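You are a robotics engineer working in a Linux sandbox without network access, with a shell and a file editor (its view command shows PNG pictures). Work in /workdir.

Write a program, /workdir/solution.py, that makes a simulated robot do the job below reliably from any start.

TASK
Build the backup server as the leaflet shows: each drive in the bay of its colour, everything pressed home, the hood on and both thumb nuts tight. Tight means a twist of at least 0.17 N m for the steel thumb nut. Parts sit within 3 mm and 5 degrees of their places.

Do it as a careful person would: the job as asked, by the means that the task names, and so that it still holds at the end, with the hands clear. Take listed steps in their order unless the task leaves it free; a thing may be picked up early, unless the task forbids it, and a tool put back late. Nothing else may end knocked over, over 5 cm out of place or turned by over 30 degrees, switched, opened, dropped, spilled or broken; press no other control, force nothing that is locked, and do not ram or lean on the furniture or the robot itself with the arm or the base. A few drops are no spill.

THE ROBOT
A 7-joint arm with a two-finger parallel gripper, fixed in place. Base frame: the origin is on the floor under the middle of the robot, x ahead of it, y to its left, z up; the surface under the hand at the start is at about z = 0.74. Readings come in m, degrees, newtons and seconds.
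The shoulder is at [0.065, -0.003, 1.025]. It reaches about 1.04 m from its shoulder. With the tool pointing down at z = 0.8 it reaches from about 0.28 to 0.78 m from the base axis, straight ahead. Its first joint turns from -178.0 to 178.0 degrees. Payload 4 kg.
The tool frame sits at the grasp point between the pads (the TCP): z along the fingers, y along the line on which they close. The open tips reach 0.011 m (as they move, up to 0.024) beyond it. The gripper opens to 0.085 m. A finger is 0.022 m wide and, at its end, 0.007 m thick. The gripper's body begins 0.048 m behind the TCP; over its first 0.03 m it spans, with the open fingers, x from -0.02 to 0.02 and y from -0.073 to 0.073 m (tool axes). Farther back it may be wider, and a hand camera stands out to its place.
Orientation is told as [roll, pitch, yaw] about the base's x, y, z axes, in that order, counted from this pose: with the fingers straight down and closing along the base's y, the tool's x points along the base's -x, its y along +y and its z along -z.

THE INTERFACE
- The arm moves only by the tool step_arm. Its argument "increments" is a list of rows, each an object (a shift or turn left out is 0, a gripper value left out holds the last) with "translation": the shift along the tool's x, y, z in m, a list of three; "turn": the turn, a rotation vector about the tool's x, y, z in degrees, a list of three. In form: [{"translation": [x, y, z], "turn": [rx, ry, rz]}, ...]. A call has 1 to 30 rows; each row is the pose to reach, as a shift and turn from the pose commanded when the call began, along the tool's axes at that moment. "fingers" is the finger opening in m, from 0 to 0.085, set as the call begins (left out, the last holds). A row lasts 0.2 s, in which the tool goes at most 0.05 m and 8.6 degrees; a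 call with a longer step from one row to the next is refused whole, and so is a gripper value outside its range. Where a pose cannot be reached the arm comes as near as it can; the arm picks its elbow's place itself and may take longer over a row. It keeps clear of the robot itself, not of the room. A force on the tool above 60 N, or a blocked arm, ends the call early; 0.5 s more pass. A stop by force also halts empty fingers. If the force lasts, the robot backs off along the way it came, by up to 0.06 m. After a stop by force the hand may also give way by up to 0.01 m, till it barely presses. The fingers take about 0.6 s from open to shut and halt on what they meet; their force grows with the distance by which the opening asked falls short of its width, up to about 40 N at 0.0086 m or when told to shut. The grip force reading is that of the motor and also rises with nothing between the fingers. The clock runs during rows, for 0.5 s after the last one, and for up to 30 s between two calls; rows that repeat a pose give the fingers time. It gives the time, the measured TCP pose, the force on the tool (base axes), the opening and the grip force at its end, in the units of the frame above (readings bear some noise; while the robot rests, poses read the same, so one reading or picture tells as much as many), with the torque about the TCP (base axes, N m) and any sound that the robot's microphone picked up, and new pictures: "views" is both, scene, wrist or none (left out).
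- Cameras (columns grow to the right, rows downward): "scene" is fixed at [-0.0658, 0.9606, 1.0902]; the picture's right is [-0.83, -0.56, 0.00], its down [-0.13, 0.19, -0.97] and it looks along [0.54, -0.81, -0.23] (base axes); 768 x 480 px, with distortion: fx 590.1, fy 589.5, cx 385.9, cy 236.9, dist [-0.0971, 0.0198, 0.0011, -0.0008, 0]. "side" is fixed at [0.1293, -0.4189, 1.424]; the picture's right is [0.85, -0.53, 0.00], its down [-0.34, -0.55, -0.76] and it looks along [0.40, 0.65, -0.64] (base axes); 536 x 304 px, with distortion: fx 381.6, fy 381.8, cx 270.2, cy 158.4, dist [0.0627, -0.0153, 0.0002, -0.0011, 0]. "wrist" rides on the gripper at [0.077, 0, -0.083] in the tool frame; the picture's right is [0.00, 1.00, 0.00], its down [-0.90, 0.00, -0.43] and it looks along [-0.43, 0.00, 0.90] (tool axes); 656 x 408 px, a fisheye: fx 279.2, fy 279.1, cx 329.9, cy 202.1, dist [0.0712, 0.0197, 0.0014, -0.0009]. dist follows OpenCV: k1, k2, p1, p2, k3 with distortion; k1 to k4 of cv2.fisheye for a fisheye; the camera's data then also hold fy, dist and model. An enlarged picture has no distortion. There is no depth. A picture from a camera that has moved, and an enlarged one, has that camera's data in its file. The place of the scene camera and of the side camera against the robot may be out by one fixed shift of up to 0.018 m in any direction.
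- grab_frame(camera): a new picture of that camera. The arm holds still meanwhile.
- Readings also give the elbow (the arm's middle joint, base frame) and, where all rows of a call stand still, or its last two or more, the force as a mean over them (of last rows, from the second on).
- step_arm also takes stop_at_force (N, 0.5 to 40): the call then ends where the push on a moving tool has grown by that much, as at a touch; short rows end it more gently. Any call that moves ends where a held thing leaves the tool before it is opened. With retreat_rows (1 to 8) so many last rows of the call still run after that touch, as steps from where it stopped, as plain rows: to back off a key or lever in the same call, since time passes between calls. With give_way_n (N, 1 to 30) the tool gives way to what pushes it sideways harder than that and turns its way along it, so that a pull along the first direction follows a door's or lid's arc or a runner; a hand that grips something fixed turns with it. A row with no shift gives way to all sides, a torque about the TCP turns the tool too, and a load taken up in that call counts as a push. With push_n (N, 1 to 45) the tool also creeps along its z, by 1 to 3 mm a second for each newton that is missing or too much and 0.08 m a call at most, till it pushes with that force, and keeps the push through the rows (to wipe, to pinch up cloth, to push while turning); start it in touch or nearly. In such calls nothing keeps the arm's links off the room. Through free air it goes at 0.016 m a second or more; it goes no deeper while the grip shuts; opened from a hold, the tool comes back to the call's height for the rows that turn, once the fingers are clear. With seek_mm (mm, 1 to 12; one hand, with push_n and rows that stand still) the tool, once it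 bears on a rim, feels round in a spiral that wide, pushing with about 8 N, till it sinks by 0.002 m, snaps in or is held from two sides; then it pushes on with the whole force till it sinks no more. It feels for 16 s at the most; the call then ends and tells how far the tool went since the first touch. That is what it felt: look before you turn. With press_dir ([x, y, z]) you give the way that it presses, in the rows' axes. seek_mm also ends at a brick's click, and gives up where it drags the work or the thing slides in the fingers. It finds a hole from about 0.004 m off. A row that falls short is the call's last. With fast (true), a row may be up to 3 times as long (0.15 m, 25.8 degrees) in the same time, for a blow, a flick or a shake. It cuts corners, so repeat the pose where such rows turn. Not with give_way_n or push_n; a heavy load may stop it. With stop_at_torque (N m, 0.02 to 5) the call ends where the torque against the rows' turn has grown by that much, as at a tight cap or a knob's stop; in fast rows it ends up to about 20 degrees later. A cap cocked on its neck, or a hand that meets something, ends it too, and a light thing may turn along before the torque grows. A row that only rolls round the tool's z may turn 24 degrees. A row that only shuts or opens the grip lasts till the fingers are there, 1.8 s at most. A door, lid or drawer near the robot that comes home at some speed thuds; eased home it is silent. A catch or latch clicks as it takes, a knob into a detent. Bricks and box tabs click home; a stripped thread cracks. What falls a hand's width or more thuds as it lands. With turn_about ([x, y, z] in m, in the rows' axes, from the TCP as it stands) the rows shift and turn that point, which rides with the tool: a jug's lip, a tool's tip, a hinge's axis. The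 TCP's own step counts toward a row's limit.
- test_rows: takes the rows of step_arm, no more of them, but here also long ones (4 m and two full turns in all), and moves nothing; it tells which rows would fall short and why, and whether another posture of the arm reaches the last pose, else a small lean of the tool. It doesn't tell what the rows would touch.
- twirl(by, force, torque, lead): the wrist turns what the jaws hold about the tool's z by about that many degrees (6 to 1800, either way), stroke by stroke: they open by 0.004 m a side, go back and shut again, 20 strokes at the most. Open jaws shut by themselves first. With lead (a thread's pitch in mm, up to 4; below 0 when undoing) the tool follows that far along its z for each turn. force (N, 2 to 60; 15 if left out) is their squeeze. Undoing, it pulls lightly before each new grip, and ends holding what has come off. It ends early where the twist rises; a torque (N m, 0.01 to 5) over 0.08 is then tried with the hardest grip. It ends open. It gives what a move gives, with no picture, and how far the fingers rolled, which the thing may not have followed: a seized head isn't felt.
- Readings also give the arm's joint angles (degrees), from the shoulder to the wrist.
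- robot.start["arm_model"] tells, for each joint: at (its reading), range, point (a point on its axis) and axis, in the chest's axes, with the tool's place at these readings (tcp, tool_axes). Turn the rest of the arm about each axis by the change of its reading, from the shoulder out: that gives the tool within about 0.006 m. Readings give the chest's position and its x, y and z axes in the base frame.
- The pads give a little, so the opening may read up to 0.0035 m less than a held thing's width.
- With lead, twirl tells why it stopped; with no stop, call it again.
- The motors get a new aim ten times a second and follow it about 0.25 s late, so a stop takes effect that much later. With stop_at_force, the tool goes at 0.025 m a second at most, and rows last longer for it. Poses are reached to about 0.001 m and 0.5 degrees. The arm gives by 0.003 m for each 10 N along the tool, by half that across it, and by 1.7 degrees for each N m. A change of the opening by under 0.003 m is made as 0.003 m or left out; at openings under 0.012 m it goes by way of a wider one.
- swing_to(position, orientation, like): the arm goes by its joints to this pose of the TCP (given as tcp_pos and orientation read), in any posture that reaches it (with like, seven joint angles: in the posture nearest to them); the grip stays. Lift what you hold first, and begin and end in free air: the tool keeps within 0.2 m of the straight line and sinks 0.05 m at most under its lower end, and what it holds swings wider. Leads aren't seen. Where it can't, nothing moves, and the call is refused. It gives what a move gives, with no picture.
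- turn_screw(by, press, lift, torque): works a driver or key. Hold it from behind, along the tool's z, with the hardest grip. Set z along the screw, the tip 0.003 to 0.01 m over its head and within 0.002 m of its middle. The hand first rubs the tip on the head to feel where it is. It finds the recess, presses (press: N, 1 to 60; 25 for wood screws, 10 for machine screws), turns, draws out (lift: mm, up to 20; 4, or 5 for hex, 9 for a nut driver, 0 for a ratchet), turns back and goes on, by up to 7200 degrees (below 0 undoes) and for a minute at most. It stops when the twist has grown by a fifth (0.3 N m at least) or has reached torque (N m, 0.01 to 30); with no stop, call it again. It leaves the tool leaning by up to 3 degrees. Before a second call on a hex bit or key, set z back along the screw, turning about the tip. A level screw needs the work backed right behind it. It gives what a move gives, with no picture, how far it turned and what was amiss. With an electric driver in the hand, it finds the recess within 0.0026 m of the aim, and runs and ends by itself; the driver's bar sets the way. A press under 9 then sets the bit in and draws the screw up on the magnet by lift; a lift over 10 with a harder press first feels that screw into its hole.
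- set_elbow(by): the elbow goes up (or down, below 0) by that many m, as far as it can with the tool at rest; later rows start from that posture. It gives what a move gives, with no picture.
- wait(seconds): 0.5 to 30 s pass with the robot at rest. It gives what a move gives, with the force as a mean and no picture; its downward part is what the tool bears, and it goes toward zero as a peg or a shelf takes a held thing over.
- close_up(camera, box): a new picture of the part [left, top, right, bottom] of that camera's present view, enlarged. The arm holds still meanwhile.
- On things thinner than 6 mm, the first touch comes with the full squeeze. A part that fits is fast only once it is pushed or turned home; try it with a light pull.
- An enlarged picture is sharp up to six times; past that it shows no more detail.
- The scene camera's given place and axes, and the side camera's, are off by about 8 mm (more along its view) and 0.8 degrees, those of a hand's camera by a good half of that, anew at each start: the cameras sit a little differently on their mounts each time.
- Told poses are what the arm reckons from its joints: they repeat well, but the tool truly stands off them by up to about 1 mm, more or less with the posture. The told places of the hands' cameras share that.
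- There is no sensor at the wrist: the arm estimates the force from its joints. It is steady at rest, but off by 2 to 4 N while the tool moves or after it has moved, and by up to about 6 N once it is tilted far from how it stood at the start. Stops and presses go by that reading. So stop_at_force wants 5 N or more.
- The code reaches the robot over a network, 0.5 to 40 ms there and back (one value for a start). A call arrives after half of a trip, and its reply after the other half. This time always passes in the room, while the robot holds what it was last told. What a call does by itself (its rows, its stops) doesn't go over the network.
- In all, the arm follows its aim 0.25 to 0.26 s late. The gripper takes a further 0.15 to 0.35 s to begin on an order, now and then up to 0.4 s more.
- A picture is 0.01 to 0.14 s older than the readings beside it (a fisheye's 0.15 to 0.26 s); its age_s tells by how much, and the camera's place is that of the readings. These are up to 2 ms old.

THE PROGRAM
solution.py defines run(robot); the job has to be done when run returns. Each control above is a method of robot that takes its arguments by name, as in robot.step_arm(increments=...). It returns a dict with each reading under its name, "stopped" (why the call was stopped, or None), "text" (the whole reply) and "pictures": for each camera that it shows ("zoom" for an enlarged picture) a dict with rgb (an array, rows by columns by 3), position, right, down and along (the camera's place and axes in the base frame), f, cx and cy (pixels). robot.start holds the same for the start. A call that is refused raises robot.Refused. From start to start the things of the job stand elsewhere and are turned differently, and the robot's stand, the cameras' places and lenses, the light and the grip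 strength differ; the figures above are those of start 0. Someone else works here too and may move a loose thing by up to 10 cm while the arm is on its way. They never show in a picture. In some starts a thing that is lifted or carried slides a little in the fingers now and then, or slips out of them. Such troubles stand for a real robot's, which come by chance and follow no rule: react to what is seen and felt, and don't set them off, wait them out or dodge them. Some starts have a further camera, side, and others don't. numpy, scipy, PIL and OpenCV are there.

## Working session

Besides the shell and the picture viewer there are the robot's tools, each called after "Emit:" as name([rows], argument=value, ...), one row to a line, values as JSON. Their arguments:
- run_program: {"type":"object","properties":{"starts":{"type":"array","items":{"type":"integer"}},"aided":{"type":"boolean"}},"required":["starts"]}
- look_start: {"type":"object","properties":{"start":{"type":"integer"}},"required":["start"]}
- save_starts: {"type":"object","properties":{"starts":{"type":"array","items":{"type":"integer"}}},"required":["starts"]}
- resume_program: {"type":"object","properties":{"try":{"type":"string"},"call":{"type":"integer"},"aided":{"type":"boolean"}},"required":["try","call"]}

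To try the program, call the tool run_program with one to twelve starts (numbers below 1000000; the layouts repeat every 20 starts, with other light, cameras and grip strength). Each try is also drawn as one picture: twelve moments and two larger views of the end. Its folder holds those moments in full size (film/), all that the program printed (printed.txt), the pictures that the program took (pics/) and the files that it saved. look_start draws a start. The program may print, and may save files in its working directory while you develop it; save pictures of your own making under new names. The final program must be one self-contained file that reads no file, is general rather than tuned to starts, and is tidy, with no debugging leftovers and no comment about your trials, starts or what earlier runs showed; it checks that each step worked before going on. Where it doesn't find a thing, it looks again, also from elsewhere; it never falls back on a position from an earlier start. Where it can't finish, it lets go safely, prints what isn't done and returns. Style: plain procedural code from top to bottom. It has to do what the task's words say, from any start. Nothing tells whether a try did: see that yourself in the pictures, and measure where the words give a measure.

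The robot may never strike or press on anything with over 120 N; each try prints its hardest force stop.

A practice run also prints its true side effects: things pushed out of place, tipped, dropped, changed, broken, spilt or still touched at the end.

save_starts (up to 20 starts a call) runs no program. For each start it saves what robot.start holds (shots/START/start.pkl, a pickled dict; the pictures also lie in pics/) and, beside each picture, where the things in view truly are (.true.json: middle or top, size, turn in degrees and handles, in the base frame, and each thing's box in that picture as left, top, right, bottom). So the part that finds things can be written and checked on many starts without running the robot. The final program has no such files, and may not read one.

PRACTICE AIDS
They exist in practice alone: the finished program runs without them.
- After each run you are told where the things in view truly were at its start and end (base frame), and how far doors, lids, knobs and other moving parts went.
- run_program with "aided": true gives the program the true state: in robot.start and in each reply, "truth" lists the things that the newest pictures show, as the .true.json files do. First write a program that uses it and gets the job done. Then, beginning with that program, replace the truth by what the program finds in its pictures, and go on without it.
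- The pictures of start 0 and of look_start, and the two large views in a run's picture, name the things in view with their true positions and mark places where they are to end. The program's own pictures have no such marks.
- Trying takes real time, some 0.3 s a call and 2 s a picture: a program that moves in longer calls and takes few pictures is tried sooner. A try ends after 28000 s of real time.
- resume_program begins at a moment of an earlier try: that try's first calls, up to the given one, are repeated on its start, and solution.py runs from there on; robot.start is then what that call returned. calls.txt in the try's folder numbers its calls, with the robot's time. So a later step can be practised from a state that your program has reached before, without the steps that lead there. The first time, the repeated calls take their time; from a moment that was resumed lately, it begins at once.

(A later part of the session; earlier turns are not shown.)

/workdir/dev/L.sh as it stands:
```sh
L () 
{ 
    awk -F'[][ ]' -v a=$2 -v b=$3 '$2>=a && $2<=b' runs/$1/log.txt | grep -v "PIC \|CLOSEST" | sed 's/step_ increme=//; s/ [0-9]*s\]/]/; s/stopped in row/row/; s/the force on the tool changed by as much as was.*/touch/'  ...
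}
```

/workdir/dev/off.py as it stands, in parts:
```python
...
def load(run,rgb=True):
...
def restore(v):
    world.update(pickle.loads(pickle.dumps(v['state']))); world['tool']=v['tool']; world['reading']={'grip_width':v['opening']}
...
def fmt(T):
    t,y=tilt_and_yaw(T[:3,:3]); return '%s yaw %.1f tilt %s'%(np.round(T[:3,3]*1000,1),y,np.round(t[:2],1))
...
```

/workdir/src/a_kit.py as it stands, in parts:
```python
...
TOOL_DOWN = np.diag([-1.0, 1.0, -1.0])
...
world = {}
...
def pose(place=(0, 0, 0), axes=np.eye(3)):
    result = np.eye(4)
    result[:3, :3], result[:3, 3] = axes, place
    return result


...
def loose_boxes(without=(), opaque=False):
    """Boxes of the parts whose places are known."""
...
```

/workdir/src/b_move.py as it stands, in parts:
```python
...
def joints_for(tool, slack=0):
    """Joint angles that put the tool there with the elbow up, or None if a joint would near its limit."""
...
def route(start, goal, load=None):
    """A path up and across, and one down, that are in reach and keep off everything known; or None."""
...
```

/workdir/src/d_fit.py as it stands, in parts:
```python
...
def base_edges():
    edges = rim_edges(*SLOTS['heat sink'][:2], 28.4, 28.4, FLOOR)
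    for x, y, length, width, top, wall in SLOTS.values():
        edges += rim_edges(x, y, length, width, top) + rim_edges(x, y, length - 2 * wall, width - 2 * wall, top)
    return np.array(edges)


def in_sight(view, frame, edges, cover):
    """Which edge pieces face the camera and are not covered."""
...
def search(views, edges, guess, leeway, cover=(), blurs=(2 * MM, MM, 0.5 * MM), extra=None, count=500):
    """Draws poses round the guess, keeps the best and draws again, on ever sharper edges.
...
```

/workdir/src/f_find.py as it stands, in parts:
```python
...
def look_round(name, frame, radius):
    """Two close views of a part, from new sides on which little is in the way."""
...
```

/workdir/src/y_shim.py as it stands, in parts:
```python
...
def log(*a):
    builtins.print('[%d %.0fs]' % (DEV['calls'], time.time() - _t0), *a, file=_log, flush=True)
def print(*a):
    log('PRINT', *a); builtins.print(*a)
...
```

View /workdir/v/s.png

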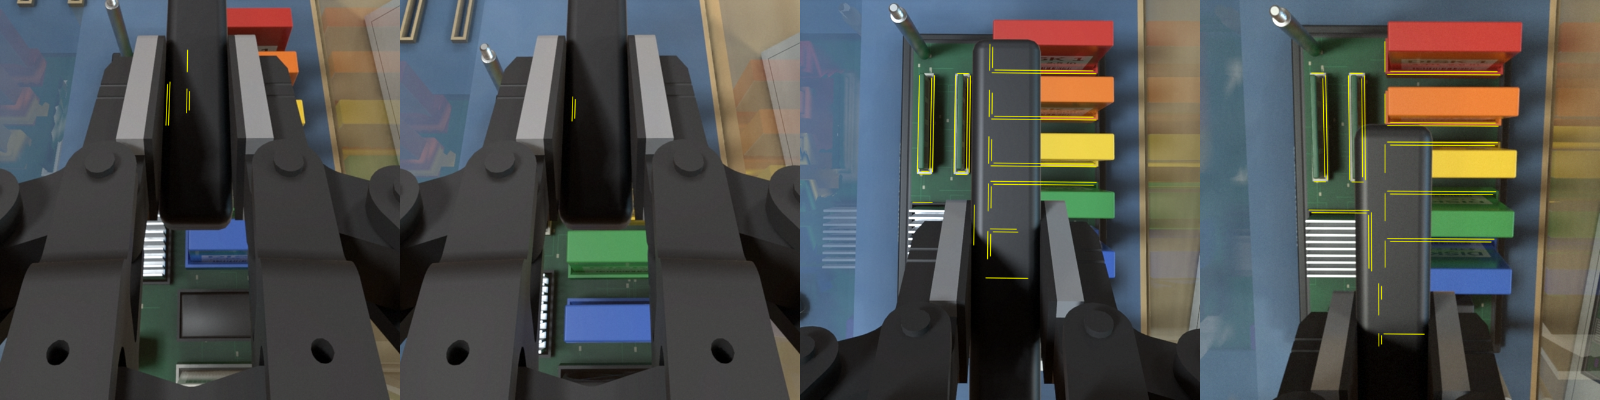

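```bash
cd /workdir; . dev/L.sh; grep -n "twirl" runs/024_start76/log.txt | sed 's/.*J \[[^]]*\]//' | cut -c1-330; grep -B4 "TIGHTEN near nut False" runs/024_start76/log.txt | cut -c1-260; L 024_start67 172 212 | grep -v "fingers=0.085\|CHECK"; sed -n '/INSTALL hood/,/DONE/p' runs/024_start67/log.txt | grep "RECOG\|TAKE\|PLAN" | cut -c1-200; grep TAKE runs/024_start67/log.txt | cut -c1-300
```

```text
  ['fingers rolled: 900.0', 'strokes: 6']
  ['fingers rolled: 900.0', 'strokes: 6']
 the grip shut on nothing ['fingers rolled: 321.0', 'strokes: 3']
 the twist at the wrist rose to the torque asked for ['fingers rolled: 2.0', 'strokes: 2']
  ['fingers rolled: 920.0', 'strokes: 6']
  ['fingers rolled: 890.0', 'strokes: 6']
 the twist at the wrist rose to the torque asked for ['fingers rolled: 361.0', 'strokes: 5']
[396 1557s]    twirl by=1800.0 force=15.0 torque=0.25 lead=1.0 t1061 [449.5 436.2 924.5] [0.0, -0.7, 47.7] F [1.9, 1.1, -0.7] w33.9 J [63, 44, 30, 67, -22, 73, -166]  ['fingers rolled: 900.0', 'strokes: 6']
[397 1617s]    twirl by=1800.0 force=15.0 torque=0.25 lead=1.0 t1102 [450.1 437.2 932.1] [-1.1, -0.8, 110.4] F [0.6, 0.5, -2.0] w0.0 J [56, 42, 16, 67, -11, 71, -110] the grip shut on nothing ['fingers rolled: 321.0', 'strokes: 3']
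[398 1618s]    step_ increme=2 fingers=0.036 t1103 [450.2 437.2 932. ] [-1.1, -0.8, 110.4] F [0.0, 0.2, -2.0] w36.0 J [56, 42, 16, 67, -11, 71, -110]  
[399 1620s]    step_ increme=4 stop_at=12.0 t1106 [450.5 437.1 972.4] [-1.2, -0.8, 110.4] F [1.0, 0.7, -0.5] w36.0 J [56, 40, 16, 62, -11, 77, -111]  
[399 1620s] TIGHTEN near nut False 
[172] RECOGNISE heat sink 0.86 [393.2 584.  763.8] y-39.7 t[0. 0.] ERR [ 1.2  0.  -0.2] dyaw 0.3 tilt 0/0 
[172] PLAN heat sink ('cost 0.1', '[393.2 584.  783.5] y140.3 t[0. 0.]', 'w 40 open 54', 'twist 0', 'None') 0s
[173]    2 fingers=0.054 t412 [419.3 514.8 976.1] [-17.5, -6.0, -130.0] F [-1.0, 0.4, -1.6] w54.4 J [52, 55, 18, 36, -31, 99, 6]  
[174]    16 t416 [392.5 584.  965.1] [0.2, 0.1, 140.4] F [-1.1, 0.2, 1.2] w54.4 J [68, 60, 37, 26, -32, 99, -92]  
[175]    5 stop_at=12.0 t422 [393.4 583.9 822.5] [-0.3, 0.0, 140.5] F [0.4, 0.1, 1.7] w54.4 J [72, 64, 37, 46, -34, 77, -85]  
[176] STILL_THERE heat sink True ERR [ 1.2  0.  -0.2] dyaw 0.3 tilt 0/0 
[177]    3 stop_at=9.0 t425 [395.3 584.  789.8] [-0.4, 1.1, 140.0] F [-1.0, -0.2, 0.4] w54.4 J [73, 66, 37, 48, -34, 74, -86] row 3: touch
[178]    5 t426 [395.9 584.  840.4] [-0.4, 0.9, 139.9] F [0.2, 0.4, -2.3] w54.4 J [72, 63, 37, 44, -32, 79, -87]  
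[178] PICK_UP heat sink FAILED 
[179]    30 fingers=0.054 t433 [373.2 617.4 979. ] [5.4, -11.6, -25.7] F [-0.9, 0.4, -1.0] w54.4 J [72, 57, 18, 30, -4, 89, 92]  
[180]    13 fingers=0.054 t436 [364.6 629.9 981.5] [-13.8, -10.8, 50.9] F [0.4, 0.3, 0.1] w54.4 J [73, 57, 9, 29, 9, 89, 161]  
[184] RECOGNISE heat sink 0.81 [393.1 584.5 763.8] y-39.9 t[0. 0.] ERR [ 1.1  0.5 -0.2] dyaw 0.1 tilt 0/0 
[184] PLAN heat sink ('cost 0.1', '[393.1 584.5 783.5] y140.1 t[0. 0.]', 'w 40 open 54', 'twist 0', 'None') 0s
[185]    2 fingers=0.054 t447 [427.1 549.9 967.5] [-13.6, -1.0, -131.9] F [-0.2, 0.3, -0.6] w54.4 J [56, 56, 22, 35, -32, 94, 4]  
[186]    15 t450 [393.5 584.3 960.2] [0.1, -0.2, 140.0] F [-0.9, 0.4, 1.2] w54.4 J [68, 60, 39, 27, -34, 98, -91]  
[187]    5 stop_at=12.0 t457 [393.3 584.  821.5] [0.1, 0.3, 140.0] F [-0.4, -0.7, 0.0] w54.4 J [73, 65, 39, 46, -36, 78, -85]  
[188] STILL_THERE heat sink True ERR [ 1.1  0.5 -0.2] dyaw 0.1 tilt 0/0 
[189]    3 stop_at=9.0 t459 [394.1 584.6 790.9] [-0.3, 0.6, 140.1] F [0.5, -0.2, 0.3] w54.4 J [74, 67, 40, 48, -38, 75, -84] row 3: touch
[190]    5 t461 [394.4 585.1 840.8] [-0.3, 0.5, 140.2] F [0.2, -1.9, -0.7] w54.4 J [73, 64, 41, 44, -36, 80, -85]  
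[190] PICK_UP heat sink FAILED 
[191]    24 fingers=0.054 t466 [313.2 540.7 968.8] [19.3, -0.8, -99.4] F [-0.8, 1.6, -0.2] w54.4 J [88, 43, 29, 64, 0, 73, 14]  
[194] RECOGNISE heat sink 0.88 [393.3 583.9 763.8] y-39.6 t[0. 0.] ERR [ 1.3 -0.1 -0.2] dyaw 0.4 tilt 0/0 
[194] PLAN heat sink ('cost 0.1', '[393.3 583.9 783.5] y140.4 t[0. 0.]', 'w 40 open 54', 'twist 0', 'None') 0s
[195]    2 fingers=0.054 t473 [415.  501.9 971.5] [-18.9, -2.5, -129.3] F [-0.4, -0.2, -0.4] w54.4 J [53, 49, 20, 49, -33, 91, 13]  
[196]    16 t476 [394.1 584.3 961.6] [-0.1, 0.0, 140.2] F [2.0, -0.6, -0.2] w54.4 J [68, 60, 38, 27, -33, 98, -91]  
[197]    5 stop_at=12.0 t483 [392.8 583.3 821.7] [0.0, 0.0, 140.3] F [-0.3, 0.0, -0.3] w54.4 J [73, 65, 38, 46, -35, 78, -85]  
[198] STILL_THERE heat sink True ERR [ 1.3 -0.1 -0.2] dyaw 0.4 tilt 0/0 
[199]    3 stop_at=9.0 t485 [395.  583.7 790.3] [-0.4, 0.9, 140.0] F [-0.9, 0.0, 1.2] w54.4 J [74, 67, 40, 48, -36, 74, -84] row 3: touch
[200]    5 t487 [395.6 583.6 840.6] [-0.4, 0.7, 140.1] F [0.7, -0.7, -1.8] w54.4 J [73, 64, 40, 45, -35, 80, -86]  
[200] PICK_UP heat sink FAILED 
[201]    30 fingers=0.054 t494 [388.2 578.4 988.4] [7.2, -12.8, -32.3] F [-1.3, 0.6, -2.1] w54.4 J [73, 50, 18, 43, -1, 82, 87]  
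[202]    6 fingers=0.054 t495 [387.7 578.2 988.4] [1.9, -16.1, -10.0] F [-0.4, 1.4, -0.8] w54.4 J [73, 49, 17, 44, 2, 81, 107]  
[205] RECOGNISE heat sink 0.81 [393.2 584.1 763.8] y-39.7 t[0. 0.] ERR [ 1.2  0.1 -0.2] dyaw 0.3 tilt 0/0 
[205] PLAN heat sink ('cost 0.1', '[393.2 584.1 783.5] y140.3 t[0. 0.]', 'w 40 open 54', 'twist 0', 'None') 0s
[206]    2 fingers=0.054 t504 [427.5 535.1 964.2] [-16.0, 1.9, -131.9] F [0.0, -0.8, 0.0] w54.4 J [56, 50, 24, 47, -34, 86, 11]  
[207]    16 t508 [393.1 584.  955.4] [0.0, 0.0, 140.4] F [-1.7, -0.2, 0.1] w54.4 J [69, 60, 42, 29, -36, 97, -90]  
[208]    5 stop_at=12.0 t514 [392.6 583.6 822.1] [0.1, 0.0, 140.0] F [0.1, -0.5, 1.5] w54.4 J [74, 65, 42, 46, -38, 79, -84]  
[209] STILL_THERE heat sink True ERR [ 1.2  0.1 -0.2] dyaw 0.3 tilt 0/0 
[210]    3 stop_at=9.0 t516 [395.2 584.2 790.1] [-0.4, 1.0, 139.7] F [-1.8, -2.5, 8.2] w54.4 J [74, 68, 43, 48, -40, 75, -84]  
[211]    2 fingers=0.0 t518 [395.4 584.5 790.1] [-0.4, 0.9, 140.0] F [0.9, -2.7, 8.0] w40.0 J [74, 68, 43, 48, -40, 75, -84]  
[212]    4 stop_at=20.0 t520 [393.7 583.8 813.4] [0.0, 0.0, 140.1] F [-0.1, -0.3, -1.4] w40.0 J [74, 66, 42, 47, -39, 78, -84]  
[212] PICK_UP heat sink ok 
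[439 1339s] TAKE_STOCK hood:[531 563] near n:[313 275] far nu:[333 168] stands 10 (13s)
[449 1382s] RECOGNISE hood 0.68 [245.7  74.1 888.6] y-1.6 t[  0.  -68.1] ERR [-218.9 -488.9   37.4] dyaw -1.6 tilt 68/0 (5s)
[454 1400s] RECOGNISE hood 0.51 [221.3 114.9 887.3] y0.1 t[0. 0.] ERR [-308.7 -448.1   -8.2] dyaw 0.1 tilt 0/0 (5s)
[459 1418s] RECOGNISE hood 0.42 [221.7  10.  887.3] y0.3 t[0. 0.] ERR [-308.3 -553.    -8.2] dyaw 0.3 tilt 0/0 (6s)
[463 1433s] RECOGNISE hood 0.80 [522.6 566.5 875.4] y6.7 t[ 1.7 81. ] ERR [-77.    5.   39.3] dyaw 6.7 tilt 81/0 (5s)
[463 1433s] PLAN hood None 0s
[463 1433s] PLAN hood None 0s
[483 1471s] TAKE_STOCK hood:[530 563] near n:[313 275] far nu:[334 168] stands 10 (12s)
[487 1485s] RECOGNISE hood 0.98 [531.2 563.  895.3] y-0.0 t[0. 0.] ERR [ 1.2  0.  -0.2] dyaw -0.0 tilt 0/0 
[487 1486s] PLAN hood ('cost 0.5', '[531.2 558.7 906.7] y-90.0 t[15. -0.]', 'w 16 open 30', 'twist 0', 'None') 1s
[34 168s] TAKE_STOCK far me:[335 500] near m:[386 500] boot s:[400 -55] heat s:[393 584] fan:[339  97] filter:[401  15] blue d:[545   6] green :[546 100] yellow:[546 -41] orange:[546 -87] red dr:[546  53] hood:[530 563] near n:[312 275] far nu:[334 168] stands 10 (33s)
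[157 602s] TAKE_STOCK heat s:[393 583] fan:[339  97] filter:[401  15] blue d:[545   6] green :[546 100] yellow:[546 -40] orange:[546 -88] red dr:[545  54] hood:None near n:[313 275] far nu:[333 168] stands 10 (19s)
[439 1339s] TAKE_STOCK hood:[531 563] near n:[313 275] far nu:[333 168] stands 10 (13s)
[483 1471s] TAKE_STOCK hood:[530 563] near n:[313 275] far nu:[334 168] stands 10 (12s)
```

```bash
cd /workdir; . dev/L.sh; L 024_start67 128 140 200; echo; L 024_start67 439 447 200; cat > /tmp/d.py <<'E'
exec(open('/workdir/dev/r1.py').read().split("if __name__")[0])
import collections
for run in sorted(glob.glob('runs/02[34]_start*')):
    V=load(run,False); R=collections.defaultdict(list)
    print(run[-2:],[len(g) for g in np.split(*(lambda idx:(idx,np.where(np.diff(idx)>1)[0]+1))([i for i,v in enumerate(V) if 'take_stock' in v['tag']]))],end=' ')
    for v in V:
        if 'bring_over_seat' in v['tag']:
            restore(v); v['rgb']=np.zeros((656,656,3),np.uint8)
            name=[n for n,p in world['parts'].items() if not p['home']][0]
            print('%s:%d'%(name[:2],in_sight(v,world['base'],base_edges(),loose_boxes([name],opaque=True)).sum()),end=' ')
    print()
E
python /tmp/d.py
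```

```text
[128]    13 fingers=0.085 t319 [433.5 333.  981.8] [0.1, 6.8, -89.8] F [-0.7, -0.7, -0.8] w85.1 J [175, -54, 91, 87, 53, 84, 8]  ['out of reach, approached as far as the arm can: row 2 (row 2: joint 1
[129]    9 fingers=0.085 t320 [433.4 332.9 981.4] [0.1, 6.8, -89.8] F [-0.8, -0.7, -0.5] w85.1 J [175, -54, 91, 87, 53, 84, 8]  ['out of reach, approached as far as the arm can: row 2 (row 2: joint 1 
[130]    17 fingers=0.085 t321 [434.8 333.6 982.4] [0.1, 6.8, -90.3] F [-1.2, -0.3, -1.2] w85.1 J [176, -54, 91, 87, 53, 84, 7]  ['out of reach, approached as far as the arm can: row 2 (row 2: joint 1
[131]    20 fingers=0.085 t322 [435.  334.8 983.3] [0.3, 7.2, -91.3] F [0.6, -0.2, 0.3] w85.1 J [175, -54, 91, 87, 53, 84, 6]  ['out of reach, approached as far as the arm can: row 2 (row 2: joint 1 a
[132]    16 fingers=0.085 t323 [435.7 335.7 983.5] [0.4, 7.2, -91.3] F [1.1, -1.3, 1.0] w85.1 J [175, -54, 91, 87, 53, 84, 6]  ['out of reach, approached as far as the arm can: row 2 (row 2: joint 1 a
[133]    21 fingers=0.085 t324 [434.2 337.6 983.9] [1.0, 7.6, -92.0] F [1.0, -1.4, 0.7] w85.1 J [175, -54, 89, 88, 55, 84, 4]  ['out of reach, approached as far as the arm can: row 2 (row 2: joint 1 a
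[134]    20 fingers=0.085 t325 [434.5 338.4 984.9] [0.9, 7.6, -93.0] F [1.1, -0.5, -1.2] w85.1 J [175, -54, 90, 88, 54, 84, 4]  ['out of reach, approached as far as the arm can: row 2 (row 2: joint 1 
[135]    17 fingers=0.085 t326 [435.8 340.1 985.7] [1.2, 8.1, -94.0] F [0.7, -1.4, -1.2] w85.1 J [175, -54, 89, 88, 55, 84, 2]  ['out of reach, approached as far as the arm can: row 2 (row 2: joint 1 
[136]    13 fingers=0.085 t326 [435.  342.4 987.1] [0.9, 8.7, -95.0] F [0.9, -2.1, -0.4] w85.1 J [175, -51, 94, 88, 51, 80, 4]  ['out of reach, approached as far as the arm can: row 2 (row 2: joint 1 
[137]    18 fingers=0.085 t327 [435.6 343.4 987.4] [0.9, 8.8, -95.6] F [1.3, 0.8, -0.8] w85.1 J [175, -51, 94, 88, 51, 80, 3]  ['out of reach, approached as far as the arm can: row 2 (row 2: joint 1 a
[138]    17 fingers=0.085 t328 [437.2 344.9 989.1] [1.1, 9.2, -96.5] F [-0.1, -1.1, 0.2] w85.1 J [175, -50, 94, 88, 50, 79, 3]  ['out of reach, approached as far as the arm can: row 2 (row 2: joint 1 
[139]    19 fingers=0.085 t329 [436.2 345.3 989.9] [1.1, 9.2, -97.5] F [2.4, -0.2, 0.4] w85.1 J [175, -50, 95, 88, 50, 79, 2]  ['out of reach, approached as far as the arm can: row 2 (row 2: joint 1 a
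[140]    18 fingers=0.085 t330 [436.3 346.7 991.6] [1.6, 9.5, -98.3] F [0.2, 0.2, -1.4] w85.1 J [175, -49, 95, 88, 50, 78, 1]  ['out of reach, approached as far as the arm can: row 2 (row 2: joint 1 a

[439] TAKE_STOCK hood:[531 563] near n:[313 275] far nu:[333 168] stands 10 (13s)
[440]    21 fingers=0.085 t1008 [ 500.3  531.9 1048.8] [-11.4, 4.5, -180.0] F [-0.1, -1.2, 0.0] w84.8 J [49, 49, 2, 32, -6, 88, -48]  
[442]    19 fingers=0.085 t1016 [221.9  11.7 962.6] [5.7, -5.5, -179.1] F [-0.3, 0.3, -0.1] w84.8 J [26, -10, 11, 132, 7, 64, -17]  
[444]    30 fingers=0.085 t1022 [189.5 125.6 958.5] [-13.3, -1.6, 29.9] F [-2.1, -1.4, 0.1] w84.8 J [71, -8, 6, 133, 14, 62, 137]  
[445]    2 fingers=0.085 t1023 [189.6 125.5 958.6] [-13.2, -1.6, 29.8] F [-1.8, -1.4, 0.2] w84.8 J [71, -8, 6, 133, 14, 62, 137]  
[447]    30 fingers=0.085 t1030 [228.8 101.2 961.1] [4.1, -6.2, 179.1] F [-1.8, 0.4, 2.9] w84.8 J [40, -3, 8, 128, 1, 63, -32]  
70 [9] fa:85 ne:68 bo:61 he:146 fa:76 fi:82 bl:137 gr:128 ye:91 or:71 re:47 ho:104 ne:62 fa:35 
67 [9, 6, 10, 10] fa:88 ne:70 bo:101 he:120 fa:105 fi:77 bl:129 gr:124 ye:95 or:73 re:47 ho:88 ne:66 fa:51 
68 [9] fa:85 ne:69 bo:101 he:56 fa:112 fi:82 bl:136 gr:128 ye:88 or:69 re:47 ho:92 ne:18 fa:38 
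69 [9, 9] fa:82 ne:68 bo:101 he:181 fa:101 fi:81 bl:121 gr:97 ye:68 or:50 re:35 ho:8 ho:8 ho:16 ho:13 ho:9 ho:12 ho:10 ho:13 ho:13 ho:10 ho:13 ho:11 ho:7 
71 [9, 9] fa:82 ne:64 bo:61 he:145 fa:107 fi:81 bl:135 gr:126 ye:92 or:71 re:46 ho:37 ne:41 fa:25 
72 [9] fa:78 ne:52 bo:57 he:112 fa:104 fi:72 bl:127 gr:121 ye:85 or:63 re:43 ho:84 ne:66 fa:47 
73 [9] fa:84 ne:59 bo:99 he:140 fa:105 fi:82 bl:137 gr:126 ye:98 or:69 re:44 ho:97 ne:63 fa:52 
74 [9] fa:85 ne:69 bo:103 he:151 fa:115 fi:94 bl:144 gr:127 ye:98 or:62 re:41 ho:83 ne:71 fa:34 
76 [9, 9] fa:77 ne:60 bo:86 he:110 fa:101 fi:73 bl:123 gr:119 ye:91 or:68 re:44 ho:94 ne:20 fa:43 
```

```bash
cd /workdir; . dev/L.sh; L 024_start67 112 128 150 | cut -c1-150;  cat > dev/post.py <<'E'
import sys,re,numpy as np
for f in sys.argv[1:]:
    J=[];oor=0
    for l in open(f+'/log.txt'):
        m=re.search(r' J \[(.*?)\]',l)
        if m: J.append(list(map(int,m.group(1).split(','))))
        oor+='out of reach' in l
    J=np.array(J); 
    print(f[5:],'oor',oor,'|j3| pct',np.percentile(np.abs(J[:,2]),[50,90,100]).round(),'j1',J[:,0].min(),J[:,0].max(),'j2 min',J[:,1].min(),'|j7|',np.abs(J[:,6]).max(),'|j5|',np.abs(J[:,4]).max())
E
python dev/post.py runs/02[034]_start*; grep -h "out of reach" runs/02[034]_start*/log.txt | grep -v "J \[17[56]" | sed 's/step_ increme=//' | cut -c1-290 | head
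```

```text
[112]    2 stop_at=12.0 t294 [460.9 190.  846.7] [0.0, 0.3, -89.9] F [0.6, -1.4, 0.2] w8.8 J [160, -69, 90, 105, 70, 84, 6]  
[113]    6 stop_at=7.0 t295 [460.8 189.3 835.8] [-0.1, 0.1, -89.8] F [0.6, -1.2, -1.2] w8.8 J [160, -70, 91, 106, 71, 83, 6] row 5: touch
[114]    10 push_n=18.0 give_wa=2.0 t298 [460.9 190.2 829.6] [-0.2, -0.7, -89.8] F [1.3, -1.6, 15.0] w8.8 J [161, -70, 92, 106, 71, 83, 5]  ['heard: s
[115]    10 push_n=40.0 give_wa=2.0 t300 [461.1 189.8 829.5] [-0.5, -0.3, -89.7] F [2.1, -3.9, 40.4] w8.8 J [161, -70, 92, 105, 71, 83, 6]  
[116]    6 push_n=2.0 give_wa=2.0 t302 [461.2 189.7 829.5] [-0.7, -0.2, -89.8] F [1.2, 1.1, 3.0] w8.8 J [160, -70, 92, 105, 71, 83, 6]  
[116] INSERT boot stick True fast True [-0.3 -0.6 -0.1] 
[117]    2 fingers=0.0148 t303 [460.  188.2 826.7] [-0.7, -0.7, -89.6] F [-0.9, 0.6, -0.3] w14.7 J [161, -70, 93, 106, 71, 83, 6]  
[118]    4 stop_at=12.0 t306 [460.2 187.6 867.7] [-0.6, -0.7, -89.6] F [-0.5, -0.8, -0.5] w14.7 J [160, -67, 90, 103, 67, 86, 8]  
[119]    10 fingers=0.0148 t308 [396.5 115.6 983.2] [20.2, 18.1, -84.2] F [0.2, 0.0, -2.1] w14.7 J [126, -63, 55, 129, 65, 76, 5]  
[121]    10 fingers=0.085 t311 [529.5 156.  994.3] [-19.5, 8.3, -90.8] F [0.1, -1.4, -0.6] w85.1 J [162, -65, 88, 62, 48, 110, 38]  
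[122] FOLLOW_BASE [510.7 280.3 747.5] y0.0 t[-0.  0.] ERR [ 0.7  0.4 -0.5] dyaw 0.0 tilt 0/0 
[122] CHECK_SEAT boot stick True h -0.4 ERR [ 1.3  0.7 -0.6] dyaw -0.3 tilt 0/1 
[122] === DONE boot stick
[122] === INSTALL heat sink
[122] CHECK_SEAT heat sink False  
[123]    15 fingers=0.085 t314 [428.9 328.4 979.3] [-0.3, 5.8, -89.4] F [0.0, -2.4, 0.4] w85.1 J [175, -54, 91, 88, 52, 85, 8]  ['out of reach, approa
[124]    11 fingers=0.085 t315 [429.8 328.9 980.1] [-0.4, 5.9, -89.4] F [-0.2, -2.1, 0.5] w85.1 J [175, -54, 91, 87, 52, 85, 8]  ['out of reach, appro
[125]    14 fingers=0.085 t316 [431.7 330.1 980.3] [-0.1, 6.4, -89.3] F [2.1, -1.1, 0.2] w85.1 J [175, -54, 91, 87, 53, 84, 8]  ['out of reach, approa
[126]    10 fingers=0.085 t317 [432.1 331.1 981.2] [-0.2, 6.4, -89.4] F [0.3, -0.6, -1.2] w85.1 J [175, -54, 91, 87, 52, 84, 8]  ['out of reach, appro
[127]    10 fingers=0.085 t318 [432.9 332.1 981.4] [0.1, 6.8, -89.3] F [-0.1, -0.8, -1.6] w85.1 J [175, -54, 91, 87, 53, 84, 8]  ['out of reach, appro
[128]    13 fingers=0.085 t319 [433.5 333.  981.8] [0.1, 6.8, -89.8] F [-0.7, -0.7, -0.8] w85.1 J [175, -54, 91, 87, 53, 84, 8]  ['out of reach, appro
020_start11 oor 0 |j3| pct [12. 25. 42.] j1 -53 67 j2 min 2 |j7| 164 |j5| 48
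020_start15 oor 0 |j3| pct [10. 31. 53.] j1 -62 77 j2 min -8 |j7| 171 |j5| 66
020_start16 oor 0 |j3| pct [13. 38. 64.] j1 -25 97 j2 min -27 |j7| 162 |j5| 69
020_start19 oor 0 |j3| pct [11. 27. 51.] j1 -38 73 j2 min -2 |j7| 162 |j5| 50
020_start6 oor 0 |j3| pct [ 9. 26. 73.] j1 -46 76 j2 min -12 |j7| 166 |j5| 53
020_start9 oor 0 |j3| pct [ 14.  52. 102.] j1 -59 65 j2 min -20 |j7| 166 |j5| 73
023_start70 oor 0 |j3| pct [10. 30. 60.] j1 -56 77 j2 min -3 |j7| 164 |j5| 53
024_start67 oor 23 |j3| pct [ 21.  81. 119.] j1 -41 176 j2 min -81 |j7| 174 |j5| 78
024_start68 oor 0 |j3| pct [10. 26. 85.] j1 -49 79 j2 min -21 |j7| 173 |j5| 43
024_start69 oor 0 |j3| pct [23. 62. 80.] j1 -49 82 j2 min 4 |j7| 158 |j5| 31
024_start71 oor 0 |j3| pct [ 7. 30. 50.] j1 -49 67 j2 min -3 |j7| 166 |j5| 104
024_start72 oor 0 |j3| pct [32. 56. 95.] j1 -38 96 j2 min -20 |j7| 176 |j5| 57
024_start73 oor 0 |j3| pct [ 8. 29. 71.] j1 -53 96 j2 min -21 |j7| 173 |j5| 41
024_start74 oor 0 |j3| pct [ 8. 25. 45.] j1 -55 66 j2 min -4 |j7| 159 |j5| 58
024_start76 oor 0 |j3| pct [19. 39. 83.] j1 -13 105 j2 min -20 |j7| 176 |j5| 81
```

```bash
cd /workdir; cat > /tmp/d.py <<'E'
exec(open('/workdir/dev/r1.py').read().split("if __name__")[0])
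V=load('runs/024_start67',False); v=[v for v in V if v['call']==441][0]; restore(v)
p=world['parts']['hood']; p['looks']-=1
print(fmt(world['tool']@pose(axes=TOOL_DOWN)),joints_for(world['tool'],90))
def travel(goal,**k):
    r=route(world['tool'],goal); print('  goal',fmt(goal@pose(axes=TOOL_DOWN)),joints_for(goal).round(),r is not None); return None if r else 'no'
def snapshot(*a): return 1
print(look_round('hood',p['pose'],.09))
E
python /tmp/d.py
```

```text
[ 500.3  531.9 1048.8] yaw -179.6 tilt [11.4 -4.4] [ 48.49770061  49.14573614   0.          31.48418689  -4.21087815
  87.86611229 -48.31550711]
  goal [ 427.6  563.4 1019.3] yaw -179.5 tilt [  0.1 -33.3] [ 71.  43.   0.  57.  33.  71. -79.] True
  goal [ 499.9  533.2 1050.8] yaw 179.1 tilt [11.2 -4.6] [ 49.  50.   0.  30.  -4.  89. -50.] True
[1, 1]
```

```bash
cd /workdir; sed -i "s/p=world\['parts'\]\['hood'\]; p\['looks'\]-=1/p=world['parts']['hood']; p['looks']-=1; world['tool']=[v for v in V if v['call']==439][0]['tool']/" /tmp/d.py; python /tmp/d.py
```

```text
[ 331.  -110.4 1054.5] yaw -178.2 tilt [ -6.6 -29.4] [-32.57397733  22.20227573   0.         129.27331593 -13.94733167
  45.13057912  41.83622451]
  goal [ 427.6  562.1 1019.3] yaw -178.1 tilt [  0.5 -33.3] [ 71.  43.   0.  58.  33.  70. -77.] False
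  goal [ 434.   590.  1021.6] yaw 150.7 tilt [ -6.6 -31.6] [  71.   55.    0.   32.   32.   89. -100.] False
  goal [ 435.2  534.6 1022. ] yaw -146.9 tilt [  7.4 -31.1] [ 67.  35.   0.  71.  30.  57. -46.] False
  goal [ 451.1  562.8 1017.8] yaw -178.0 tilt [  0.9 -45.2] [ 73.  43.   0.  65.  48.  65. -90.] False
  goal [ 499.9  531.9 1050.6] yaw -179.5 tilt [11.5 -4.6] [ 49.  49.   0.  32.  -4.  88. -48.] True
[1]
```

```bash
cd /workdir; cat > /tmp/d.py <<'E'
exec(open('/workdir/dev/r1.py').read().split("if __name__")[0])
for run in sorted(glob.glob('runs/02[34]_start*')):
    V=load(run,False); C=[v for v in V if 'check_seat' in v['tag']]; out=[]
    for a,b in zip(C[::2],C[1::2]):
        restore(b); n=0
        for v in (a,b):
            v['rgb']=np.zeros((656,656,3),np.uint8); n+=in_sight(v,world['base'],base_edges(),loose_boxes(opaque=True)).sum()
        out.append(int(n))
    print(run[-2:],out)
E
python /tmp/d.py; grep -h -B1 "BRING_OVER_SEAT.*nut" runs/02[34]_start*/log.txt | grep FOLLOW | sed 's/.*BASE//; s/.*ERR//; s/dyaw.*//' | tr '\n' '|'
```

```text
70 [321, 273, 230, 256, 245, 231, 150, 251, 252, 219, 159, 92, 159, 112, 97, 114, 75]
67 [320, 242, 234, 232, 283, 220, 133, 261, 251, 216, 162, 91, 160, 109, 96, 93, 81]
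68 [327, 246, 232, 290, 230, 150, 279, 268, 216, 160, 102, 158, 110, 107, 94, 70]
69 [318, 230, 229, 284, 217, 159, 250, 264, 221, 176, 128]
71 [317, 243, 247, 224, 255, 228, 133, 246, 246, 214, 156, 91, 159, 114, 91, 113, 77]
72 [314, 227, 220, 261, 223, 138, 266, 246, 210, 152, 88, 150, 151, 117, 100, 100, 70]
73 [315, 221, 225, 281, 231, 133, 253, 251, 215, 150, 89, 155, 113, 99, 102, 68]
74 [312, 266, 245, 295, 248, 165, 158, 255, 255, 212, 169, 104, 158, 113, 117, 99, 94]
76 [317, 229, 213, 246, 208, 126, 248, 244, 212, 150, 90, 158, 115, 97, 123, 92, 75]
 None  | None  | None  | [ 0.6 -0.1 -1.1] | [ 0.9 -1.6 -0.5] | None  | [-0.4  0.6  0.9] | [ 0.6 -1.  -0.3] | None  | [-0.   0.2 -1.4] | None  | [ 0.   0.1 -1.2] | [-1.1  1.8 -0.1] | [-0.4  0.5  0.4] | [ 0.3 -0.7  0.2] | [-1.4 -0.2  0.8] |
```

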